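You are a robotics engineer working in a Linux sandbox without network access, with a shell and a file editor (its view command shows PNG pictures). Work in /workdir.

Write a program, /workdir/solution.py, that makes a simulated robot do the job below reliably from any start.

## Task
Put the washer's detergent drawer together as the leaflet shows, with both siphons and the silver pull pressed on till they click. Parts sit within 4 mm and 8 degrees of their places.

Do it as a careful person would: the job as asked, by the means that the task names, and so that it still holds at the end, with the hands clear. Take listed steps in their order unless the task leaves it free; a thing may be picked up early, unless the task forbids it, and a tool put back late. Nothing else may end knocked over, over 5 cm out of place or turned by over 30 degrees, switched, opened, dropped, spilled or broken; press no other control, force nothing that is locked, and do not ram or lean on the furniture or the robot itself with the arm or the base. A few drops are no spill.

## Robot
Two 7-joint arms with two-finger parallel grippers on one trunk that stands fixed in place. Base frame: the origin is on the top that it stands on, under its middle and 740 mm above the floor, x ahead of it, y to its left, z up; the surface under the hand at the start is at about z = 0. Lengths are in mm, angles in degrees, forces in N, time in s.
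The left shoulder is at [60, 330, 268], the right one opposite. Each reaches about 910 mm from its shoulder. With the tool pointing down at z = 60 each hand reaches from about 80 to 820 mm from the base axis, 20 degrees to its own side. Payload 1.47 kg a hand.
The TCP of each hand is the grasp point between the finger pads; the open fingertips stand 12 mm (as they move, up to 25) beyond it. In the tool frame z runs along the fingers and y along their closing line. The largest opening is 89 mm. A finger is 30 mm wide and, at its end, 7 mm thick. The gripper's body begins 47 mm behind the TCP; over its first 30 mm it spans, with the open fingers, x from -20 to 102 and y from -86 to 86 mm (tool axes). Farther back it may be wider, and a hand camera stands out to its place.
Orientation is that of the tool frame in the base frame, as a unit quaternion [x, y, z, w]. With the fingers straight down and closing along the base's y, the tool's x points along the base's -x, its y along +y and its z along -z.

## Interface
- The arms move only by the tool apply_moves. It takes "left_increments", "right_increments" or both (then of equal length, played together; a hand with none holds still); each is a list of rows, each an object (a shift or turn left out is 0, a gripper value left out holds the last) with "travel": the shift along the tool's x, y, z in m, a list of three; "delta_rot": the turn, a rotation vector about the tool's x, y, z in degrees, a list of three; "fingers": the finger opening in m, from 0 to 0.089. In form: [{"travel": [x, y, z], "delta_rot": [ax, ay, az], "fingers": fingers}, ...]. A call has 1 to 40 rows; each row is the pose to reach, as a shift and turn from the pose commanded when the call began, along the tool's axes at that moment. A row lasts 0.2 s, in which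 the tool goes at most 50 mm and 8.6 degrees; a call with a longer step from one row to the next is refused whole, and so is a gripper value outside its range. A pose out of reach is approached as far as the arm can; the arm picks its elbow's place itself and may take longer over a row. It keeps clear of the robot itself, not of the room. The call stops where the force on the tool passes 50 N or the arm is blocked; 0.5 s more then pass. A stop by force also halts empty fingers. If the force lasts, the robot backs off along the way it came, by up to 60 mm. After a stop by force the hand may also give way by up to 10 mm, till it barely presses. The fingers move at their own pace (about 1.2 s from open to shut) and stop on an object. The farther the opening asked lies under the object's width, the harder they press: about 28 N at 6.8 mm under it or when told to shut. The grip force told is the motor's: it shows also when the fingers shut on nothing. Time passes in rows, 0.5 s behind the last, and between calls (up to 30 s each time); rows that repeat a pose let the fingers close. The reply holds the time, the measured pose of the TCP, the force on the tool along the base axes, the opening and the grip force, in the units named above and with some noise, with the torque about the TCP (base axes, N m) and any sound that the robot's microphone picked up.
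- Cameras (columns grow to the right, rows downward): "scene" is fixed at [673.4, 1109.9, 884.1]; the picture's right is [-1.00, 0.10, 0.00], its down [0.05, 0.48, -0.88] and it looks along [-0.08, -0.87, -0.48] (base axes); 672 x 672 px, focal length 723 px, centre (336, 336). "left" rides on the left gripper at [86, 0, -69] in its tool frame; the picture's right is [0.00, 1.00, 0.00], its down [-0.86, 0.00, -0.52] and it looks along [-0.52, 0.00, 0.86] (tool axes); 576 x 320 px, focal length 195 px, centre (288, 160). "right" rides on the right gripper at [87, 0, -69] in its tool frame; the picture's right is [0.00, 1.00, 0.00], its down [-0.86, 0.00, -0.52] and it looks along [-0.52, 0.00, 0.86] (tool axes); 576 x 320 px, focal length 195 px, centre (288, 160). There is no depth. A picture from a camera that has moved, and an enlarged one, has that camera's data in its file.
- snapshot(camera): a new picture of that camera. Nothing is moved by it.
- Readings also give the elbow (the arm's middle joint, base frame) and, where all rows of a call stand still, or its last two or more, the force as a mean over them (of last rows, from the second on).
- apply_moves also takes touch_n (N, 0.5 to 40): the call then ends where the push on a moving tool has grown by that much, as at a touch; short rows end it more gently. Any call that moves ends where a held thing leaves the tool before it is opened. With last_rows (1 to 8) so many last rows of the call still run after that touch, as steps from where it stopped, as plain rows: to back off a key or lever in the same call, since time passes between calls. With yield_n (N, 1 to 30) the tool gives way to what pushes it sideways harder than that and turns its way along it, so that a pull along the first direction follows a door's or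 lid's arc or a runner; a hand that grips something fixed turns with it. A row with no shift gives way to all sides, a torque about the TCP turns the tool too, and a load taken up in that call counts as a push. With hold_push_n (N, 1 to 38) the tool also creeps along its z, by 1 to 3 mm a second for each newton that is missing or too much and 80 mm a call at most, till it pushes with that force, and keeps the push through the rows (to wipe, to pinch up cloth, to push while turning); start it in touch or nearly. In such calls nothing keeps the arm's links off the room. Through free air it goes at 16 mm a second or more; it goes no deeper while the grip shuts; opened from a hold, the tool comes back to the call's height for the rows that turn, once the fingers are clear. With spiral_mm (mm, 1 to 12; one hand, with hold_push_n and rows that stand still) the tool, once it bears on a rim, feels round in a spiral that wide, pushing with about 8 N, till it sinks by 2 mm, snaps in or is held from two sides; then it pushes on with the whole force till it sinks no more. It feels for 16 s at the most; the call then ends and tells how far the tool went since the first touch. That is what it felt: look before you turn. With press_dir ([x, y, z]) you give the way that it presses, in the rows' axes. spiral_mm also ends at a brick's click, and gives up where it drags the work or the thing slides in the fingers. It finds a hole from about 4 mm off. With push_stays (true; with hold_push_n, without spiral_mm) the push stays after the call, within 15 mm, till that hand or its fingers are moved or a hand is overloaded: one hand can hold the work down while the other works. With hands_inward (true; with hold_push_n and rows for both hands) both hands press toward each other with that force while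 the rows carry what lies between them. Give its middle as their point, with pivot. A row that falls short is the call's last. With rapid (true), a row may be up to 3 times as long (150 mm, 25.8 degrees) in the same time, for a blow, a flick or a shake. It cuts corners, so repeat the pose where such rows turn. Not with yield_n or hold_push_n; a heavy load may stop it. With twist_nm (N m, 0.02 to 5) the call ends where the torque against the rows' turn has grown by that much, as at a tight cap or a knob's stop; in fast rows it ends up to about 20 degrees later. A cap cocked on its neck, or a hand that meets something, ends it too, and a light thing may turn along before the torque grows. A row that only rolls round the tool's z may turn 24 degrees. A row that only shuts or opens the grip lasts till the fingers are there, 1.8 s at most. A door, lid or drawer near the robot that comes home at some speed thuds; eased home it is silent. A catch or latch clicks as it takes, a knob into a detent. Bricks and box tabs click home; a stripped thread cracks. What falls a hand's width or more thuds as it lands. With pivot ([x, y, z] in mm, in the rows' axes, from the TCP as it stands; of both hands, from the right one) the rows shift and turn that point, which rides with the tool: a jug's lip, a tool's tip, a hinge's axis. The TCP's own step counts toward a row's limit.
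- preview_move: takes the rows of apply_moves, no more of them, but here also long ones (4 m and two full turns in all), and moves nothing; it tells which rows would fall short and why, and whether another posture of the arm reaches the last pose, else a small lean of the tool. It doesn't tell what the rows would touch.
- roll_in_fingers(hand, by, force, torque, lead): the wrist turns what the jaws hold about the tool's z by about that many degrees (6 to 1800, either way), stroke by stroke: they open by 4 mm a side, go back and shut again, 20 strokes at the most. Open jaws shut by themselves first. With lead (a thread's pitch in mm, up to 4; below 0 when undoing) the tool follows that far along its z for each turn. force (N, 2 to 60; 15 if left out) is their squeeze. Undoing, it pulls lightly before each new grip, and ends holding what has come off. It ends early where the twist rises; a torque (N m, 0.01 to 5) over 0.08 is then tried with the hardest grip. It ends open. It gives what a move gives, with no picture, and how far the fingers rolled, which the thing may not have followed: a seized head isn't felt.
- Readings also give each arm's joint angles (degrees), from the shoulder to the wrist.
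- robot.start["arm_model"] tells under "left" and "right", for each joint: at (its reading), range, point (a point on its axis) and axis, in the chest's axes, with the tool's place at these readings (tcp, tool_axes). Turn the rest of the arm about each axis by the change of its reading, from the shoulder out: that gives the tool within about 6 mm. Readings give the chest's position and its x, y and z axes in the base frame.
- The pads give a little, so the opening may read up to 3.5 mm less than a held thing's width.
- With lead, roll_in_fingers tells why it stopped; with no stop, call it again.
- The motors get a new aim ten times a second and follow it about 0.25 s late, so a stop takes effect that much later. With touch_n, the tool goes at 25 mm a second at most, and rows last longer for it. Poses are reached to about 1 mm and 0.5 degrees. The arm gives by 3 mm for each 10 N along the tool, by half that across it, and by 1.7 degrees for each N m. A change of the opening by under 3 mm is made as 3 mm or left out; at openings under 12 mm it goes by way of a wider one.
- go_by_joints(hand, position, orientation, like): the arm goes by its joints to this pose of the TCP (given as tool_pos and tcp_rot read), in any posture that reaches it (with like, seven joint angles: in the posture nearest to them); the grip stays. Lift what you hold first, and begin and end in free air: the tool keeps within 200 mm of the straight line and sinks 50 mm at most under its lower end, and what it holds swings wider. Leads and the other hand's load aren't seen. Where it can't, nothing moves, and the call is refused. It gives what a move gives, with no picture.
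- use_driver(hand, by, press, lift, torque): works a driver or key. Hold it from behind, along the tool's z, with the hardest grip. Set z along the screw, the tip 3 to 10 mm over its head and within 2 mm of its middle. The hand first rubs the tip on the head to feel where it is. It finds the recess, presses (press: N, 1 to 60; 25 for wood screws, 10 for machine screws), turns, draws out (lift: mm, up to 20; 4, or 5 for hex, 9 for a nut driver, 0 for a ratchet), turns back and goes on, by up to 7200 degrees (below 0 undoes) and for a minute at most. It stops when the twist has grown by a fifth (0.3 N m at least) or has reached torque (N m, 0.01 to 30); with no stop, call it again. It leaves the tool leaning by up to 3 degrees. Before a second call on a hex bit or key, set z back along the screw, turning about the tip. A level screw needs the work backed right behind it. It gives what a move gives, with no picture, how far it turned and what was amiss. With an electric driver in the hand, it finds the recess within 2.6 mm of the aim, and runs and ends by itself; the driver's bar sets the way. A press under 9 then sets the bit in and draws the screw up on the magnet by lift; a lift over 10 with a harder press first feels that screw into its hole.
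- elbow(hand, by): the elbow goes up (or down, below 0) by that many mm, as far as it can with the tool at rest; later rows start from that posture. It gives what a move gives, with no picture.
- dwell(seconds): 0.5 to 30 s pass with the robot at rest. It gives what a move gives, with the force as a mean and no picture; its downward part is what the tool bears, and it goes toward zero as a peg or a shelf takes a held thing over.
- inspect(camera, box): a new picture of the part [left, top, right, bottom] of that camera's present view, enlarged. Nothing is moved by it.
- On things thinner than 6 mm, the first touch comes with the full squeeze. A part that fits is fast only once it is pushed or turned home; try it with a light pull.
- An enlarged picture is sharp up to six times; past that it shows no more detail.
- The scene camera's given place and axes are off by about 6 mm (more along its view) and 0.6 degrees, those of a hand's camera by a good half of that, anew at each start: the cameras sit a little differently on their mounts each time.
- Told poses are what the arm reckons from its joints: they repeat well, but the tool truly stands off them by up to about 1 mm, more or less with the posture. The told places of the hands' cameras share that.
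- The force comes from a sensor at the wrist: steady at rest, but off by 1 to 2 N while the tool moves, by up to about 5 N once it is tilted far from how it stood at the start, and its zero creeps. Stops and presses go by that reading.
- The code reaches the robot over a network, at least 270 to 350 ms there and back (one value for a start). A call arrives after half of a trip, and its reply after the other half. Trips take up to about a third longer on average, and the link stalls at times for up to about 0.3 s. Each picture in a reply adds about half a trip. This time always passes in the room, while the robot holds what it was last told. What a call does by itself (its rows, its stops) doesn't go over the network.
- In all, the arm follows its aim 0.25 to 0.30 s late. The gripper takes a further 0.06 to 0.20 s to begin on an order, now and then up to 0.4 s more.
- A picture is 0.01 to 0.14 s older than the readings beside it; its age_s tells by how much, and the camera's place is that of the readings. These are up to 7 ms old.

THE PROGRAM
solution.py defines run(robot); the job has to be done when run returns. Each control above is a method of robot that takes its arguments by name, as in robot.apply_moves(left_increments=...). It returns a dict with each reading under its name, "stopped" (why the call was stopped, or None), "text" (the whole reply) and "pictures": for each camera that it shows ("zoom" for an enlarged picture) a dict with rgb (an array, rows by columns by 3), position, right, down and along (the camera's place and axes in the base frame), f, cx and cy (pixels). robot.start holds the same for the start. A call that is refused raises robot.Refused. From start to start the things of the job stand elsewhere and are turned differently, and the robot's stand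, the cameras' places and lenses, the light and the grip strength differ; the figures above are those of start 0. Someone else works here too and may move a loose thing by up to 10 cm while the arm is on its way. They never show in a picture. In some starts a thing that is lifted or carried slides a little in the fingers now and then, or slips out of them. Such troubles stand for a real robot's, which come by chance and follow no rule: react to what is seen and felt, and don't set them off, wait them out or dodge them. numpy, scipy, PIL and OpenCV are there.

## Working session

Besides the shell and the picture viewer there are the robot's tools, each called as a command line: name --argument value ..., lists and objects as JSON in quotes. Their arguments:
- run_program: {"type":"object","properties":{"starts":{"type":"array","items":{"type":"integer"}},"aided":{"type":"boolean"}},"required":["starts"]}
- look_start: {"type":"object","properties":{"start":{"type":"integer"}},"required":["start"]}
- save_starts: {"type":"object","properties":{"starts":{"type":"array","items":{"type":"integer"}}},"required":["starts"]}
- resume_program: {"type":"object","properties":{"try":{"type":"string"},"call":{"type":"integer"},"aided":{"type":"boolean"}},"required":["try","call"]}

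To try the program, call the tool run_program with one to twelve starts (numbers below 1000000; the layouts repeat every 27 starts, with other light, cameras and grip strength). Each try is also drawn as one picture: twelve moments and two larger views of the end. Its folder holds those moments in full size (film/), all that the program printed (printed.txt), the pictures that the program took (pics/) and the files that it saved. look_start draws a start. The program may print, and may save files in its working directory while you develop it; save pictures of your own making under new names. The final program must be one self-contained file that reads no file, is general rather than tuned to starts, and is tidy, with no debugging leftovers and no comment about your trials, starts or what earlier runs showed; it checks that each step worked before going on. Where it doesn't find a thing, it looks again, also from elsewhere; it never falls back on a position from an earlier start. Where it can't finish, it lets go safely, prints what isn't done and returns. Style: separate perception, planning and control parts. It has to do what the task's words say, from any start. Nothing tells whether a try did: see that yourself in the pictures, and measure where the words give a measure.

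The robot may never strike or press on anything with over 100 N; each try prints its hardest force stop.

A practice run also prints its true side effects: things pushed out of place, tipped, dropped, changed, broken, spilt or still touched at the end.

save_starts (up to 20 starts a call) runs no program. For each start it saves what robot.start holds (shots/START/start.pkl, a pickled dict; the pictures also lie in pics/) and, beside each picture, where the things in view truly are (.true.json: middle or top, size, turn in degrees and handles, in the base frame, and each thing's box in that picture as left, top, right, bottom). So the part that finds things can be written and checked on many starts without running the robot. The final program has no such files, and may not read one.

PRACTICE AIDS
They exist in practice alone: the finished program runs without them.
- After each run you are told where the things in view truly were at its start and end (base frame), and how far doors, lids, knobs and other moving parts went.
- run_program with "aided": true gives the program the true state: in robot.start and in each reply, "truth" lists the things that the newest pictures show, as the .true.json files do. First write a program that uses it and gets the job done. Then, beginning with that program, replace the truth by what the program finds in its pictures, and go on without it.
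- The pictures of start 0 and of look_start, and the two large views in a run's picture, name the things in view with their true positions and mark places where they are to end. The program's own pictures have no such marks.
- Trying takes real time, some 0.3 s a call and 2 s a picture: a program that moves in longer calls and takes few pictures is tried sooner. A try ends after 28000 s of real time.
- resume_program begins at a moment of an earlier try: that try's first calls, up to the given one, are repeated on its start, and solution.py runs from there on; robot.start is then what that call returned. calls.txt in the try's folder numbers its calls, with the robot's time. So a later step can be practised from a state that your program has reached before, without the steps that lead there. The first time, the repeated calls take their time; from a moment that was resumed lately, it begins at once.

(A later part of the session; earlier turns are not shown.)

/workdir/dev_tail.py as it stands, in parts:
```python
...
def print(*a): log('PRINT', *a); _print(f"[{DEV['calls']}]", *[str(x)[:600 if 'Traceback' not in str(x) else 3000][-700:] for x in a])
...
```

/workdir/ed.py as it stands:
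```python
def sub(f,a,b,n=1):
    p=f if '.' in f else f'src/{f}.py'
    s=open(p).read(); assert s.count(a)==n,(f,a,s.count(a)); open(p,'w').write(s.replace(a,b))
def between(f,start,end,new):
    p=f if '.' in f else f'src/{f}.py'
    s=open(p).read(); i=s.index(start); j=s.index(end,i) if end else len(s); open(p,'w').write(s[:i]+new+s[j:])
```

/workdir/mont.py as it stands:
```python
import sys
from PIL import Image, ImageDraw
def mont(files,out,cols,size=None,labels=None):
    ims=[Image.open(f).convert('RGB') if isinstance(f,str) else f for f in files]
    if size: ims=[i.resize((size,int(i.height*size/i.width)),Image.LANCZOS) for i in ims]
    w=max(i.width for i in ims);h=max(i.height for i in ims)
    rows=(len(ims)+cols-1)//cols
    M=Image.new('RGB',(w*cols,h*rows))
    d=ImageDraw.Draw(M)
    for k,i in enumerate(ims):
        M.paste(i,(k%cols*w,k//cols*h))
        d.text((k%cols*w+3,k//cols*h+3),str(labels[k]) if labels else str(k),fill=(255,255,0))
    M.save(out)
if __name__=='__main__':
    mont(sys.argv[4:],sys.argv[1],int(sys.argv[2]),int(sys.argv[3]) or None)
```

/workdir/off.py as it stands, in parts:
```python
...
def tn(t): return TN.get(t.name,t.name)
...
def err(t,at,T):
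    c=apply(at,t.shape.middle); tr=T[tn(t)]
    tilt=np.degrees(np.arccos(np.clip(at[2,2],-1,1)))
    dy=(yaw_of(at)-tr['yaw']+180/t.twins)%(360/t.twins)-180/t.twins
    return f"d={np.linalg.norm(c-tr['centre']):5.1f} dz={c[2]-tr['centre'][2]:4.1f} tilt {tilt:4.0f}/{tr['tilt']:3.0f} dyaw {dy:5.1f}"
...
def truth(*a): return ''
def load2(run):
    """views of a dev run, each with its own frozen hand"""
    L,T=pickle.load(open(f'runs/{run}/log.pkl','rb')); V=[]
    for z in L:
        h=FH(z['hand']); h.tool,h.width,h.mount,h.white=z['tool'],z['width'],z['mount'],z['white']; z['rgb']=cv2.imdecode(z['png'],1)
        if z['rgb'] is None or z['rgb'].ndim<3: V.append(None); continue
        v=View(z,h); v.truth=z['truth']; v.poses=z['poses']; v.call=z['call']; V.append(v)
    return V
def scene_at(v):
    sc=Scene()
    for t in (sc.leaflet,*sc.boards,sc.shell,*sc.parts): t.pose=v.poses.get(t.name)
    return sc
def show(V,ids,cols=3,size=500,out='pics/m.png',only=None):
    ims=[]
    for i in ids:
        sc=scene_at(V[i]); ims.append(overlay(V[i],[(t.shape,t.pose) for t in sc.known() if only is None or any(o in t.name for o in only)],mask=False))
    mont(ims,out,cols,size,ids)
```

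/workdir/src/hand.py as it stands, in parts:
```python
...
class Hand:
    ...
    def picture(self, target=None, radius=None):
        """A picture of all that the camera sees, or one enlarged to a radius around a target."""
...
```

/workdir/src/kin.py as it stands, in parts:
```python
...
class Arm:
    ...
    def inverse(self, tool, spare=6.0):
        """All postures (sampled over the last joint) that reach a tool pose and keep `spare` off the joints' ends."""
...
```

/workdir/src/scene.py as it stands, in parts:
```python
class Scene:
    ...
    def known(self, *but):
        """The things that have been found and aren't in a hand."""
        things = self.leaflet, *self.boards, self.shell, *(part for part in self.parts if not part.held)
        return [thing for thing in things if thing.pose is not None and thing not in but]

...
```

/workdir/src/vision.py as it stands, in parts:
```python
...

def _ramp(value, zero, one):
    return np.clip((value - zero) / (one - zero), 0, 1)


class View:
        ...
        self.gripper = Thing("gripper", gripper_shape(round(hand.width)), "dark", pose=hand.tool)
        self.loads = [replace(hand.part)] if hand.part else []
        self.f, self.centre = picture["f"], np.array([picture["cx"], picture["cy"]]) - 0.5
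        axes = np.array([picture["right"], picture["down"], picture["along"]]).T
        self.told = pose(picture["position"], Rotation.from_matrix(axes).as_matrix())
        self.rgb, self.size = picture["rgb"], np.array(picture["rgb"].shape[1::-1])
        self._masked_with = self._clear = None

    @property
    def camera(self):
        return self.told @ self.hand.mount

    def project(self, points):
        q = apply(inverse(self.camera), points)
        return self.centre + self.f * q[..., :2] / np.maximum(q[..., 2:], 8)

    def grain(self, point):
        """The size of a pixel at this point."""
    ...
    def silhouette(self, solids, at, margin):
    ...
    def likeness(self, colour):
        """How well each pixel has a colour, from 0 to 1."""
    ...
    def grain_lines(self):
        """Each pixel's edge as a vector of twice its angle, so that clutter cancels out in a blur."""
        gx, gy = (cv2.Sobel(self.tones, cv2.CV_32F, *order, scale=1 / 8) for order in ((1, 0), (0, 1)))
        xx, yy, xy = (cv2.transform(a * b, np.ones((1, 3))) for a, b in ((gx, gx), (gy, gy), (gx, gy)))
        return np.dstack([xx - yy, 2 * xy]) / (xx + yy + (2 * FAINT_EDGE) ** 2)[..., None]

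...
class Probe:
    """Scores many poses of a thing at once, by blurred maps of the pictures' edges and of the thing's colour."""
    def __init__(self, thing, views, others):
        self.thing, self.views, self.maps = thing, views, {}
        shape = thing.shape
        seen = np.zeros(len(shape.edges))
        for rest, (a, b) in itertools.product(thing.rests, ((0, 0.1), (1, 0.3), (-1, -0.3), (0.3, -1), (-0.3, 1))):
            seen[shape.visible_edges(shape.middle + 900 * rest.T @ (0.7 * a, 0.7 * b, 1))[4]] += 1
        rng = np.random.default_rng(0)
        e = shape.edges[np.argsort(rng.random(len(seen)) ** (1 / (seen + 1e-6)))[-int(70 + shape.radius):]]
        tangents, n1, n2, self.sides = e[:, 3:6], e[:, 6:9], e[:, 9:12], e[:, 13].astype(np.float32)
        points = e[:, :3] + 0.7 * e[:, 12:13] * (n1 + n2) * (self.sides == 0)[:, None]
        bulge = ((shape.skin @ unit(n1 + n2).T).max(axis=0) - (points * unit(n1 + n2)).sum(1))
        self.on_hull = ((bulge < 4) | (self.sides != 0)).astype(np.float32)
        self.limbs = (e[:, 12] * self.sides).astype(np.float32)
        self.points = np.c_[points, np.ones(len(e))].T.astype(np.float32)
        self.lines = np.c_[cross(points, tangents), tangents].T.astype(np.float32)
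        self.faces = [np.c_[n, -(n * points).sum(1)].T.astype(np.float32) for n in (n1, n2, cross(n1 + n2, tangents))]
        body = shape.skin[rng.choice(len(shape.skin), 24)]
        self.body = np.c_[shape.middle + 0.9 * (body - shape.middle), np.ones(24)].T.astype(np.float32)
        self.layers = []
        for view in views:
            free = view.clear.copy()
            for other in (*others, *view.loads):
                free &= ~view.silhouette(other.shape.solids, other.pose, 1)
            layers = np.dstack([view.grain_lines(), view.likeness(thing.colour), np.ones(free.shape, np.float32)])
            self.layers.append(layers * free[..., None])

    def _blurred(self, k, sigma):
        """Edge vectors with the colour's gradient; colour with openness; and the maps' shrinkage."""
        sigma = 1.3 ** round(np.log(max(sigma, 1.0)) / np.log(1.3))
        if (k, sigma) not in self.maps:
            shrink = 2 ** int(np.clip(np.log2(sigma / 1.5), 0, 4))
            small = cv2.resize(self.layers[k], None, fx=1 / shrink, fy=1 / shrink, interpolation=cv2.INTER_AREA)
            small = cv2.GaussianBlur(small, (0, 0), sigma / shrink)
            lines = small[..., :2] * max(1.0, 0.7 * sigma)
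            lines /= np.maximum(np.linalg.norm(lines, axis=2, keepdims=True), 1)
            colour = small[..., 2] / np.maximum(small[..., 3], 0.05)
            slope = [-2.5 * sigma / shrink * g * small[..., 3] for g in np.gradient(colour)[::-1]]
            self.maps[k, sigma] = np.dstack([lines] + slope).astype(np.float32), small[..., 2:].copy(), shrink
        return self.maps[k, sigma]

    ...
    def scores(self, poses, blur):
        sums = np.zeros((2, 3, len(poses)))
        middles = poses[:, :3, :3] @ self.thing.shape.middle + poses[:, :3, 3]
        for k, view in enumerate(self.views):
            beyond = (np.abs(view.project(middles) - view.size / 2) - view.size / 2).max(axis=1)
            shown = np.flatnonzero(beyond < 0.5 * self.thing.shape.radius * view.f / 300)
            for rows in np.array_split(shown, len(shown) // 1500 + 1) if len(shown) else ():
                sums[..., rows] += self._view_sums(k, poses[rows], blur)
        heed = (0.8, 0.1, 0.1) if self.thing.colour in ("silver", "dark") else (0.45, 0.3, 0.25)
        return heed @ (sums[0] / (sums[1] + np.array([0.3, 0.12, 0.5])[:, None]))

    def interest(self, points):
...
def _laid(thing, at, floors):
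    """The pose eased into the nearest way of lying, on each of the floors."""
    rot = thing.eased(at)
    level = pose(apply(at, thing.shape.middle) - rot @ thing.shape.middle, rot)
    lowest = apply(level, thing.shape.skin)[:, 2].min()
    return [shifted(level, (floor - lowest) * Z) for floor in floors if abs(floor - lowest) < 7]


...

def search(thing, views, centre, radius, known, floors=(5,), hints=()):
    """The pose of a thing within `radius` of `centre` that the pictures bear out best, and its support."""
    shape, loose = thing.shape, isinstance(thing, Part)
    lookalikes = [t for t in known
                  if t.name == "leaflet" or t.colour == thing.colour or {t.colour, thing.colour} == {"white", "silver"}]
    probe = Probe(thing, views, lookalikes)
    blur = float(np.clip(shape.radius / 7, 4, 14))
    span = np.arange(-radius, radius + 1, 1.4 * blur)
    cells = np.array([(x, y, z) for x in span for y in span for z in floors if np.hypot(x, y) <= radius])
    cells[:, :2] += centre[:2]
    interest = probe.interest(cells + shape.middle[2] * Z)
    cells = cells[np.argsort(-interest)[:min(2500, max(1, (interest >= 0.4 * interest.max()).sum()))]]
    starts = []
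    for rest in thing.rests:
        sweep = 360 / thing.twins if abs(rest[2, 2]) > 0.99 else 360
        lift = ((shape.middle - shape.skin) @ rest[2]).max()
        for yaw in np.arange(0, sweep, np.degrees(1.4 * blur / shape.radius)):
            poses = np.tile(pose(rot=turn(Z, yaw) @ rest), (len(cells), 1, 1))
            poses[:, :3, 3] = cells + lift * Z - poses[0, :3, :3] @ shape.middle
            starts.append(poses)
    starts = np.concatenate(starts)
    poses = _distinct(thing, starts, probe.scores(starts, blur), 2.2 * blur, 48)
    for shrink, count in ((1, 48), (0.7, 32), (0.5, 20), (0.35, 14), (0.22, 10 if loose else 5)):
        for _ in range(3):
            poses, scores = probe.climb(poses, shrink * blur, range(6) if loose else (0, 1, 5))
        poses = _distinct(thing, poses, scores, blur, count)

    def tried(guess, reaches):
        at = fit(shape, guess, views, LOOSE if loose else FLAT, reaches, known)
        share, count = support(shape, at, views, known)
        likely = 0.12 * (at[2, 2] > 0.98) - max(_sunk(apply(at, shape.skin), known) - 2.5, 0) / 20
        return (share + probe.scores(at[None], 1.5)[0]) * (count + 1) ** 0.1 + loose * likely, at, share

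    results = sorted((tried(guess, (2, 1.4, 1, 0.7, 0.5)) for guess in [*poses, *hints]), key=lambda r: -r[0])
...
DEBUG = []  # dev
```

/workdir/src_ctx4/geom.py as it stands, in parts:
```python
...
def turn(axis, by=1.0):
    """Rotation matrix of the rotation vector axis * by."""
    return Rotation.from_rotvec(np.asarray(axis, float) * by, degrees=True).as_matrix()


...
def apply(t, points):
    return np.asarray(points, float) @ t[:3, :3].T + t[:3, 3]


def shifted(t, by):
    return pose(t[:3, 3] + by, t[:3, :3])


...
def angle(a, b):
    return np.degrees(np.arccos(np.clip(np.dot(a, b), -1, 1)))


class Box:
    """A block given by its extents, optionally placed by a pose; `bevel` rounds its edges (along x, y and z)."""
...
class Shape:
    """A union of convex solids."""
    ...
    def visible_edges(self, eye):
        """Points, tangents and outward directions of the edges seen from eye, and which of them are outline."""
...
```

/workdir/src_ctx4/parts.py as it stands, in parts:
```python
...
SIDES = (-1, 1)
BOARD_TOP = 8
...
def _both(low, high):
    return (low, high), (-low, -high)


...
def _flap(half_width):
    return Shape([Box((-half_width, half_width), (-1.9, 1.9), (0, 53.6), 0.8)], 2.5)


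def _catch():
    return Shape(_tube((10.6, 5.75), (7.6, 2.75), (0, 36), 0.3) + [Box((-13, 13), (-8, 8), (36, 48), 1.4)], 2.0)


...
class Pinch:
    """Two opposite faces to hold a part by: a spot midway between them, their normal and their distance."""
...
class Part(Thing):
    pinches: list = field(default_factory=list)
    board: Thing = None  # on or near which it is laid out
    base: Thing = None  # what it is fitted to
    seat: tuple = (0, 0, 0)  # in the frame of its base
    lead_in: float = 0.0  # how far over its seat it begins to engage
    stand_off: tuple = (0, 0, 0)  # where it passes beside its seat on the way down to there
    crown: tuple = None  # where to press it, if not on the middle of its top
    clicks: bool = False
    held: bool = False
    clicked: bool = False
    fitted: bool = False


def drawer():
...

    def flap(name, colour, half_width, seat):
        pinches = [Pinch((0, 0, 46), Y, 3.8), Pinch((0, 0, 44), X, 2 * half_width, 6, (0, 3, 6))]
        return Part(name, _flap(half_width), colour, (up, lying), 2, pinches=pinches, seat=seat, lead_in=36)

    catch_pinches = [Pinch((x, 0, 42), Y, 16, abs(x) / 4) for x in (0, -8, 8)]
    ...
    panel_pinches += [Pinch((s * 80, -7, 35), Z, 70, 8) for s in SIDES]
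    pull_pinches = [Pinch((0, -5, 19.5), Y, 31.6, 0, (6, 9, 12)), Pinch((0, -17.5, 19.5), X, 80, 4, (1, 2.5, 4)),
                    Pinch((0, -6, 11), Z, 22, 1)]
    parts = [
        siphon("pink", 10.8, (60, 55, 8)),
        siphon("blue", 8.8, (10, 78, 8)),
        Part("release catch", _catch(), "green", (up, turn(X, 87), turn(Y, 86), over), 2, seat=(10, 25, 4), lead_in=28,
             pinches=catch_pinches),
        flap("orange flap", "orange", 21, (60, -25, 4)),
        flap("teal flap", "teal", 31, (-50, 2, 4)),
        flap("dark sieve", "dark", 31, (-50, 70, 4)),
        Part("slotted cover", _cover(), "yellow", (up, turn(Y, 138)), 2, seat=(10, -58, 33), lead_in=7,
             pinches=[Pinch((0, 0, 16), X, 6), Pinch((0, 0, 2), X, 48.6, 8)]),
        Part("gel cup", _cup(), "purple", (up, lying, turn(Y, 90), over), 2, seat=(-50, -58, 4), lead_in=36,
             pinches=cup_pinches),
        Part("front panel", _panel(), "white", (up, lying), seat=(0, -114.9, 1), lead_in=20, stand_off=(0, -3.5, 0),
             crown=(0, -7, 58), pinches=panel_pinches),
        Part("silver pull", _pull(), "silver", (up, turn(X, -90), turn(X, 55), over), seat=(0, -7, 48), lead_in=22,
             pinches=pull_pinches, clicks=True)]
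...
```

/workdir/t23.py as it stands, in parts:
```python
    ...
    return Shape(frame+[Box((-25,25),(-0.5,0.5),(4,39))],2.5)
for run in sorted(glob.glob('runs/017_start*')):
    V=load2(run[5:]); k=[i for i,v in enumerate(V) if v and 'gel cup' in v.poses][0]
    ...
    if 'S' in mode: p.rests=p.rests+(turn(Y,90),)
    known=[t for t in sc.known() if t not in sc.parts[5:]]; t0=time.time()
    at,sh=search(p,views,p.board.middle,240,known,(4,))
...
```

```bash
cd /workdir; export OMP_NUM_THREADS=1 OPENBLAS_NUM_THREADS=1; python - <<'E'
exec(open('ed.py').read())
between('vision','''        self.layers = []
''','''    def _blurred''','''        self.layers = [self._layers(view, others) for view in views]

    def _layers(self, view, others):
        """Maps of the edges and the colour that no known thing accounts for, and of where the thing could show."""
        free, edges, colour = view.clear.copy(), view.grain_lines(), view.likeness(self.thing.colour)
        for other in (*others, *view.loads):
            if other.name == "leaflet" or other in view.loads or other.colour == self.thing.colour == "wood":
                free &= ~view.silhouette(other.shape.solids, other.pose, 1)
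            elif other.colour == self.thing.colour or {other.colour, self.thing.colour} <= COLOURLESS:
                colour *= ~view.silhouette(other.shape.solids, other.pose, 1)
            if other.colour != "wood":
                edges *= ~view.drawing(other)[..., None]
        return np.dstack([edges, colour, np.ones(free.shape, np.float32)]) * free[..., None]

''')
sub('vision','''    @property
    def clear(self):''','''    def drawing(self, thing):
        """Where the thing's edges run in the picture."""
        mask = np.zeros(self.size[::-1], np.uint8)
        points, tangents, *_ = thing.shape.visible_edges(apply(inverse(thing.pose), self.camera[:3, 3]))
        ends = self.project(apply(thing.pose, points[:, None] + 0.6 * thing.shape.step * np.stack([tangents, -tangents], 1)))
        return cv2.polylines(mask, np.clip(ends, -9000, 9000).round().astype(np.int32), False, 1, 1 + int(self.f / 150)) > 0

    @property
    def clear(self):''')
sub('vision','''    lookalikes = [t for t in known
                  if t.name == "leaflet" or t.colour == thing.colour or {t.colour, thing.colour} == {"white", "silver"}]
    probe = Probe(thing, views, lookalikes)
''','''    probe = Probe(thing, views, known)
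''')
sub('vision','''

def _ramp(''','''COLOURLESS = {"white", "silver", "dark"}


def _ramp(''')
sub('vision','''    span = np.arange(-radius, radius + 1, 1.4 * blur)
    cells = np.array([(x, y, z) for x in span for y in span for z in floors if np.hypot(x, y) <= radius])
    cells[:, :2] += centre[:2]
''','''    centres = np.atleast_2d(centres)[:, :2]
    spans = [np.arange(along.min() - radius, along.max() + radius + 1, 1.4 * blur) for along in centres.T]
    cells = np.stack(np.meshgrid(*spans, floors), -1).reshape(-1, 3)
    cells = cells[np.linalg.norm(cells[:, None, :2] - centres, axis=2).min(axis=1) <= radius]
''')
sub('vision','def search(thing, views, centre, radius,','def search(thing, views, centres, radius,')
sub('vision','within `radius` of `centre` that','within `radius` of one of the `centres` that')
sub('parts','''def _catch():''','''def _sieve():
    frame = [Box(xs, (-1.9, 1.9), (0, 53.6), 0.6) for xs in _both(24, 31)]
    frame += [Box((-25, 25), (-1.9, 1.9), zs, 0.6) for zs in ((0, 4.5), (38, 53.6))]
    return Shape(frame + [Box((-25, 25), (-0.5, 0.5), (4, 39))], 2.5)


def _catch():''')
sub('parts','''    def flap(name, colour, half_width, seat):
        pinches = [Pinch((0, 0, 46), Y, 3.8), Pinch((0, 0, 44), X, 2 * half_width, 6, (0, 3, 6))]
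        return Part(name, _flap(half_width), colour, (up, lying), 2, pinches=pinches, seat=seat, lead_in=36)
''','''    def flap(name, colour, shape, seat):
        half = shape.high[0]
        pinches = [Pinch((0, 0, 46), Y, 3.8), Pinch((0, 0, 26.8), Z, 53.6, 6, (0, 3, 6))]
        pinches += [Pinch((s * (half - 8), 0, z), Y, 3.8, 4) for s in SIDES for z in (46, 8)]
        pinches += [Pinch((0, 0, z), X, 2 * half, cost, (0, 3, 6)) for z, cost in ((45, 5), (27, 6), (9, 7))]
        return Part(name, shape, colour, (up, lying, turn(Y, 90)), 2, pinches=pinches, seat=seat, lead_in=36, ribbed=True)
''')
sub('parts','"orange", 21,','"orange", _flap(21),'); sub('parts','"teal", 31,','"teal", _flap(31),'); sub('parts','"dark", 31,','"dark", _sieve(),')
sub('parts','''    clicks: bool = False
''','''    clicks: bool = False
    ribbed: bool = False  # only some ribs tell its top from its bottom
    tried: list = field(default_factory=list)  # the ways in which it has been gripped
''')
E
cat > t24.py <<'E'
import sys
src=open('off.py').read()
exec(src.replace("src/",sys.argv[1]+"/"))
for run in sorted(glob.glob('runs/017_start*')):
    V=load2(run[5:]); k=[i for i,v in enumerate(V) if v and 'gel cup' in v.poses][0]
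    views=[v for v in V[9:k] if v and v.f<300 and 'leaflet' in v.poses]
    for v in views:
        w=[w for w in V[k:] if w.hand.name==v.hand.name][0]; v.hand.mount,v.hand.white=w.hand.mount,w.hand.white
    sc=scene_at(V[k]); out=[]; t0=time.time()
    for p in sc.parts: p.pose=None
    for p in sc.parts:
        at,sh=search(p,views,p.board.middle,240,sc.known(),(4,)); p.pose=at
        d=np.linalg.norm(p.middle-V[k].truth[tn(p)]['centre']); dt=abs(angle(at[:3,2],Z)-V[k].truth[tn(p)]['tilt'])
        out.append(f"{p.colour[:3]}{sh:.2f}"+(f"!{d:.0f}/{dt:.0f}" if d>5 or dt>10 else ''))
    print(run[9:],*out,round(time.time()-t0),flush=True)
E
python t24.py src > o1.txt & python t24.py src_ctx4 > o2.txt; wait; cat o1.txt; echo; cat o2.txt
```

```text
start0 pin0.56 blu0.56 gre0.63 ora0.66 tea0.60 dar0.56 yel0.59 pur0.61 whi0.56 sil0.54 34
start13 pin0.52 blu0.58 gre0.59 ora0.57 tea0.58 dar0.51 yel0.68 pur0.56 whi0.61 sil0.65 26
start17 pin0.66 blu0.42 gre0.67 ora0.63 tea0.62 dar0.53 yel0.65 pur0.66 whi0.62 sil0.61 27
start2 pin0.61 blu0.73 gre0.70 ora0.68 tea0.68 dar0.54 yel0.63!7/117 pur0.74 whi0.65 sil0.54!9/25 29
start20 pin0.55 blu0.59 gre0.63 ora0.57 tea0.61 dar0.60 yel0.48 pur0.56 whi0.68 sil0.63 26
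start25 pin0.67 blu0.57 gre0.70 ora0.59 tea0.66 dar0.54 yel0.57 pur0.63 whi0.64 sil0.58 27
start6 pin0.57 blu0.57 gre0.55 ora0.52 tea0.49 dar0.38!111/51 yel0.53 pur0.58 whi0.60 sil0.33!241/88 27
start9 pin0.53 blu0.58 gre0.60 ora0.60 tea0.68 dar0.26!238/91 yel0.42!12/9 pur0.57 whi0.59 sil0.62 30

start0 pin0.56 blu0.56 gre0.63 ora0.66 tea0.60 dar0.54 yel0.59 pur0.61 whi0.48!8/1 sil0.53 27
start13 pin0.52 blu0.58 gre0.59 ora0.57 tea0.58 dar0.56 yel0.68 pur0.58 whi0.61 sil0.65 23
start17 pin0.66 blu0.42 gre0.67 ora0.63 tea0.62 dar0.54 yel0.66 pur0.66 whi0.62 sil0.61 22
start2 pin0.61 blu0.73 gre0.70 ora0.68 tea0.68 dar0.55 yel0.63!7/117 pur0.74 whi0.65 sil0.54!9/25 25
start20 pin0.56 blu0.59 gre0.63 ora0.57 tea0.61 dar0.61 yel0.43 pur0.57 whi0.68 sil0.63 21
start25 pin0.67 blu0.57 gre0.70 ora0.59 tea0.67 dar0.45!167/1 yel0.57 pur0.63 whi0.64 sil0.56 23
start6 pin0.57 blu0.57 gre0.55 ora0.53 tea0.49 dar0.32!174/91 yel0.53 pur0.58 whi0.61 sil0.45!2/10 24
start9 pin0.53 blu0.58 gre0.60 ora0.60 tea0.68 dar0.58 yel0.42!12/9 pur0.57 whi0.56 sil0.62 23
```

```bash
cd /workdir; export OMP_NUM_THREADS=1 OPENBLAS_NUM_THREADS=1; cat > t25.py <<'E'
exec(open('off.py').read())
_d=_distinct; _i=Probe.interest
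def _distinct(thing,poses,scores,apart,count):
    m=poses[:,:3,:3]@thing.shape.middle+poses[:,:3,3]; near=(np.linalg.norm(m-C,axis=1)<9)&(np.abs(poses[:,2,2]-np.cos(np.radians(TL)))<0.2)
    out=_d(thing,poses,scores,apart,count); mo=out[:,:3,:3]@thing.shape.middle+out[:,:3,3]
    print('  n',len(poses),'best',scores.max().round(3),'true',scores[near].max().round(3) if near.any() else None,'rank',(scores>scores[near].max()).sum() if near.any() else None,'kept near',np.flatnonzero(np.linalg.norm(mo-C,axis=1)<12), 'spots',len({tuple((x[:2]/40).round()) for x in mo}))
    return out
def interest(s,p):
    r=_i(s,p); k=np.linalg.norm(p[:,:2]-C[:2],axis=1).argmin(); print('  interest',r[k].round(3),r.max().round(3),(r>r[k]).sum()); return r
Probe.interest=interest
for run,idx in (('017_start6',5),('017_start6',9),('017_start9',5)):
    V=load2(run); k=[i for i,v in enumerate(V) if v and 'gel cup' in v.poses][0]
    views=[v for v in V[9:k] if v and v.f<300 and 'leaflet' in v.poses]
    for v in views:
        w=[w for w in V[k:] if w.hand.name==v.hand.name][0]; v.hand.mount,v.hand.white=w.hand.mount,w.hand.white
    sc=scene_at(V[k]); p=sc.parts[idx]; C=np.array(V[k].truth[tn(p)]['centre']); TL=V[k].truth[tn(p)]['tilt']; print(run,p.name,len(views))
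    at,sh=search(p,views,p.board.middle,240,[t for t in sc.known() if t not in sc.parts[5:6]+[p]],(4,)); print(sh,err(p,at,V[k].truth))
E
python t25.py
```

```text
017_start6 dark sieve 14
  interest 0.244 0.295 46
  n 90560 best 0.425 true 0.425 rank 0 kept near [0 1 2] spots 16
  n 48 best 0.482 true 0.482 rank 0 kept near [ 0  2  3 13 14 15] spots 16
  n 45 best 0.469 true 0.434 rank 4 kept near [ 4  9 11] spots 12
  n 32 best 0.429 true 0.369 rank 8 kept near [ 8 11 14] spots 6
  n 20 best 0.383 true 0.327 rank 8 kept near [ 8 12] spots 5
  n 14 best 0.351 true 0.316 rank 7 kept near [7] spots 4
0.49852099947946904 d=  2.9 dz=-2.7 tilt    1/  0 dyaw  -0.5
017_start6 silver pull 14
  interest 0.161 0.189 34
  n 77056 best 0.411 true 0.402 rank 1 kept near [ 0  1  2  3  5  6  8 10] spots 8
  n 48 best 0.436 true 0.431 rank 2 kept near [ 2  3  7 10 11 12 14 15 17 23 29] spots 5
  n 45 best 0.439 true 0.398 rank 14 kept near [ 0  6  7  8  9 12 13 14 17 18 22 24 26 27] spots 4
  n 32 best 0.425 true 0.399 rank 3 kept near [ 0  3  4  5  9 11 13 15 16 18] spots 4
  n 20 best 0.385 true 0.38 rank 1 kept near [ 0  6 11 12 13] spots 4
  n 14 best 0.356 true 0.356 rank 0 kept near [0 6] spots 4
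0.45249469972530176 d=  1.8 dz=-1.2 tilt   79/ 90 dyaw  -0.5
017_start9 dark sieve 14
  interest 0.253 0.271 11
  n 113120 best 0.396 true 0.396 rank 0 kept near [0 5 7] spots 11
  n 48 best 0.432 true 0.432 rank 0 kept near [ 0  6  7  9 11 15 17 18] spots 12
  n 46 best 0.413 true 0.413 rank 0 kept near [ 0  5 11 12] spots 9
  n 32 best 0.399 true 0.38 rank 3 kept near [ 3  5 12 13] spots 9
  n 20 best 0.322 true 0.303 rank 4 kept near [ 4  7 12] spots 8
  n 14 best 0.328 true 0.302 rank 4 kept near [4 6 8] spots 6
0.582882518043644 d=  2.8 dz=-2.8 tilt    1/  0 dyaw   0.2
```

```bash
cd /workdir; export OMP_NUM_THREADS=1 OPENBLAS_NUM_THREADS=1; python - <<'E'
exec(open('ed.py').read())
sub('vision','poses = _distinct(thing, poses, scores, blur, count)','poses = _distinct(thing, poses, scores + 0.7 * probe.scores(poses, blur), blur, count)')
E
python t24.py src > o1.txt & (cp -r src src_t; sed -i 's/for p in sc.parts:\n        at/XX/' t24.py; sed 's/^    for p in sc.parts:$/    for p in sorted(sc.parts,key=lambda p:(p.colour in COLOURLESS,p.colour!="white")):/' t24.py > t24b.py; python t24b.py src > o2.txt; rm -r src_t); wait; cat o1.txt; echo; cat o2.txt
```

```text
start0 pin0.56 blu0.56 gre0.63 ora0.66 tea0.60 dar0.56 yel0.59 pur0.61 whi0.56 sil0.54 33
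start13 pin0.52 blu0.58 gre0.59 ora0.57 tea0.58 dar0.52 yel0.68 pur0.56 whi0.61 sil0.65 26
start17 pin0.66 blu0.42 gre0.67 ora0.63 tea0.62 dar0.53 yel0.65 pur0.66 whi0.62 sil0.61 28
start2 pin0.61 blu0.73 gre0.70 ora0.69 tea0.68 dar0.54 yel0.63!7/117 pur0.74 whi0.65 sil0.53!9/26 31
start20 pin0.56 blu0.59 gre0.63 ora0.57 tea0.61 dar0.60 yel0.48 pur0.56 whi0.68 sil0.63 28
start25 pin0.67 blu0.57 gre0.70 ora0.59 tea0.66 dar0.54 yel0.57 pur0.63 whi0.64 sil0.58 28
start6 pin0.57 blu0.57 gre0.55 ora0.52 tea0.49 dar0.42!214/2 yel0.53 pur0.58 whi0.25!340/6 sil0.45!2/11 27
start9 pin0.53 blu0.58 gre0.60 ora0.60 tea0.68 dar0.26!238/91 yel0.42!12/9 pur0.57 whi0.59 sil0.62 29

start0 pin0.56 blu0.56 gre0.63 ora0.66 tea0.60 yel0.59 pur0.61 whi0.56 dar0.56 sil0.53 32
start13 pin0.52 blu0.58 gre0.59 ora0.57 tea0.58 yel0.68 pur0.56 whi0.61 dar0.51 sil0.65 26
start17 pin0.66 blu0.42 gre0.67 ora0.63 tea0.62 yel0.65 pur0.66 whi0.62 dar0.54 sil0.61 27
start2 pin0.61 blu0.73 gre0.70 ora0.69 tea0.68 yel0.63!7/117 pur0.74 whi0.65 dar0.45!96/53 sil0.51 30
start20 pin0.56 blu0.59 gre0.63 ora0.57 tea0.61 yel0.48 pur0.56 whi0.68 dar0.60 sil0.63 27
start25 pin0.67 blu0.57 gre0.70 ora0.59 tea0.66 yel0.57 pur0.63 whi0.64 dar0.73!155/88 sil0.56 26
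start6 pin0.57 blu0.57 gre0.55 ora0.52 tea0.49 yel0.53 pur0.58 whi0.60 dar0.50 sil0.45!2/11 27
start9 pin0.53 blu0.58 gre0.60 ora0.60 tea0.68 yel0.42!12/9 pur0.57 whi0.41!6/12 dar0.22!184/91 sil0.62 28
```

```bash
cd /workdir; export OMP_NUM_THREADS=1 OPENBLAS_NUM_THREADS=1; python - <<'E'
s=open('t25.py').read()
s=s.replace("(('017_start6',5),('017_start6',9),('017_start9',5))","(('017_start6',5),('017_start9',5))").replace("not in sc.parts[5:6]+[p]","not in sc.parts[5:]")
s+="    for r in DEBUG[:5]: print('    ',round(r[0],2),round(r[2],2),err(p,r[1],V[k].truth))\n"
open('t25.py','w').write(s)
E
python t25.py
```

```text
017_start6 dark sieve 14
  interest 0.254 0.428 327
  n 70480 best 0.435 true 0.425 rank 1 kept near [1 2 4] spots 17
  n 48 best 0.909 true 0.799 rank 3 kept near [ 3  6 13 24 31] spots 15
  n 47 best 0.897 true 0.759 rank 10 kept near [ 9 16 19] spots 13
  n 32 best 0.822 true 0.712 rank 10 kept near [ 9 19] spots 9
  n 20 best 0.762 true 0.653 rank 11 kept near [11] spots 8
  n 14 best 0.741 true 0.644 rank 10 kept near [] spots 8
0.4239507522432893 d=214.1 dz=-6.3 tilt    2/  0 dyaw  63.0
     1.4 0.42 d=214.1 dz=-6.3 tilt    2/  0 dyaw  63.0
     1.36 0.38 d=110.7 dz=-20.1 tilt   51/  0 dyaw   0.7
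     1.19 0.39 d=213.9 dz=-13.9 tilt    2/  0 dyaw  63.1
     0.8 0.32 d=110.5 dz=-27.5 tilt   54/  0 dyaw   1.9
     0.76 0.22 d=111.3 dz=-33.4 tilt   84/  0 dyaw   2.1
017_start9 dark sieve 14
  interest 0.254 0.305 197
  n 151120 best 0.388 true 0.379 rank 6 kept near [ 3  6 10] spots 14
  n 48 best 0.905 true 0.719 rank 30 kept near [30 32 33 37] spots 13
  n 48 best 0.812 true 0.677 rank 31 kept near [27 28] spots 8
  n 32 best 0.74 true 0.622 rank 27 kept near [] spots 5
  n 20 best 0.709 true None rank None kept near [] spots 3
  n 14 best 0.718 true None rank None kept near [] spots 3
0.26088183201318443 d=238.1 dz=-24.6 tilt   91/  0 dyaw -89.1
     1.01 0.26 d=238.1 dz=-24.6 tilt   91/  0 dyaw -89.1
     0.93 0.24 d=238.5 dz=-26.4 tilt   90/  0 dyaw -89.4
     0.72 0.21 d=237.2 dz=-34.5 tilt   88/  0 dyaw -89.5
     0.63 0.23 d=236.2 dz=-34.3 tilt   85/  0 dyaw  86.2
     0.6 0.29 d=237.8 dz=-30.2 tilt   81/  0 dyaw -89.3
```

```bash
cd /workdir; export OMP_NUM_THREADS=1 OPENBLAS_NUM_THREADS=1; python - <<'E'
exec(open('ed.py').read())
sub('vision','''        return heed @ (sums[0] / (sums[1] + np.array([0.3, 0.12, 0.5])[:, None]))
''','''        doubt = np.array([[0.3], [0.12], [0.5]]) * max(1, len(self.views) / 5)
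        sunk = np.maximum(-3 - (poses[:, 2].astype(np.float32) @ self.points).min(axis=1), 0)
        return heed @ (sums[0] / (sums[1] + doubt)) - sunk / 80
''')
E
python t24.py src > o1.txt & python t24b.py src > o2.txt; wait; cat o1.txt; echo; cat o2.txt
```

```text
start0 pin0.56 blu0.56 gre0.63 ora0.66 tea0.60 dar0.56 yel0.59 pur0.61 whi0.48!8/1 sil0.54 30
start13 pin0.52 blu0.57 gre0.59 ora0.57 tea0.58 dar0.52 yel0.68 pur0.56 whi0.61 sil0.65 26
start17 pin0.66 blu0.42 gre0.67 ora0.63 tea0.62 dar0.53 yel0.66 pur0.66 whi0.62 sil0.61 27
start2 pin0.61 blu0.73 gre0.70 ora0.68 tea0.68 dar0.53 yel0.63!7/117 pur0.74 whi0.65 sil0.52 31
start20 pin0.56 blu0.59 gre0.63 ora0.57 tea0.61 dar0.60 yel0.42 pur0.56 whi0.68 sil0.63 28
start25 pin0.67 blu0.57 gre0.70 ora0.59 tea0.67 dar0.54 yel0.56 pur0.63 whi0.64 sil0.57 28
start6 pin0.57 blu0.57 gre0.55 ora0.52 tea0.49 dar0.50 yel0.53 pur0.58 whi0.60 sil0.45!2/11 29
start9 pin0.53 blu0.58 gre0.60 ora0.60 tea0.68 dar0.30!189/73 yel0.54 pur0.57 whi0.42!7/14 sil0.62 30

start0 pin0.56 blu0.56 gre0.63 ora0.66 tea0.60 yel0.59 pur0.61 whi0.56 dar0.56 sil0.54 32
start13 pin0.52 blu0.57 gre0.59 ora0.57 tea0.58 yel0.68 pur0.56 whi0.61 dar0.52 sil0.65 26
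start17 pin0.66 blu0.42 gre0.67 ora0.63 tea0.62 yel0.66 pur0.66 whi0.62 dar0.53 sil0.61 26
start2 pin0.61 blu0.73 gre0.70 ora0.68 tea0.68 yel0.63!7/117 pur0.74 whi0.65 dar0.53 sil0.52 31
start20 pin0.56 blu0.59 gre0.63 ora0.57 tea0.61 yel0.42 pur0.56 whi0.68 dar0.60 sil0.63 27
start25 pin0.67 blu0.57 gre0.70 ora0.59 tea0.67 yel0.56 pur0.63 whi0.64 dar0.54 sil0.57 26
start6 pin0.57 blu0.57 gre0.55 ora0.52 tea0.49 yel0.53 pur0.58 whi0.60 dar0.50 sil0.45!2/11 28
start9 pin0.53 blu0.58 gre0.60 ora0.60 tea0.68 yel0.54 pur0.57 whi0.42!8/11 dar0.58 sil0.62 30
```

```bash
cd /workdir; export OMP_NUM_THREADS=1 OPENBLAS_NUM_THREADS=1; python - <<'E'
exec(open('ed.py').read())
between('vision','''    results = sorted((tried(guess''','''    DEBUG[:]''','''    results = sorted((tried(guess, (2, 1.4, 1, 0.7, 0.5)) for guess in [*poses, *hints]), key=lambda r: -r[0])
    if loose:
        best = results[0][1]
        beside = [shifted(best, side * axis * shape.radius / 13) for side in SIDES for axis in best[:3, :3].T]
        results += [tried(guess, (2, 1.4, 1, 0.7, 0.5)) for guess in beside]
        results += [tried(guess, (1, 0.7, 0.5, 0.4)) for r in results[:3] for guess in _laid(thing, r[1], (0, BOARD_TOP))]
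''')
E
sed -i "s/for run in sorted(glob.glob('runs\/017_start\*')):/for run in sorted(glob.glob('runs\/017_start*'))[int(sys.argv[2])::2]:/" t24b.py
python t24b.py src 0 > o1.txt & python t24b.py src 1 > o2.txt; wait; cat o1.txt o2.txt
```

```text
start0 pin0.56 blu0.56 gre0.63 ora0.66 tea0.60 yel0.59 pur0.61 whi0.57 dar0.56 sil0.54 36
start17 pin0.66 blu0.42 gre0.67 ora0.63 tea0.62 yel0.66 pur0.67 whi0.62 dar0.53 sil0.61 31
start20 pin0.56 blu0.59 gre0.64 ora0.57 tea0.61 yel0.48 pur0.59 whi0.69 dar0.62 sil0.63 31
start6 pin0.57 blu0.57 gre0.55 ora0.54 tea0.50 yel0.53 pur0.58 whi0.60 dar0.50 sil0.45!2/11 38
start13 pin0.52 blu0.57 gre0.60 ora0.58 tea0.58 yel0.68 pur0.58 whi0.61 dar0.52 sil0.65 33
start2 pin0.61 blu0.73 gre0.70 ora0.69 tea0.68 yel0.63!7/117 pur0.74 whi0.65 dar0.53 sil0.52 37
start25 pin0.67 blu0.57 gre0.70 ora0.61 tea0.67 yel0.57 pur0.63 whi0.64 dar0.54 sil0.58 33
start9 pin0.53 blu0.58 gre0.60 ora0.61 tea0.68 yel0.55 pur0.58 whi0.56 dar0.58 sil0.62 39
```

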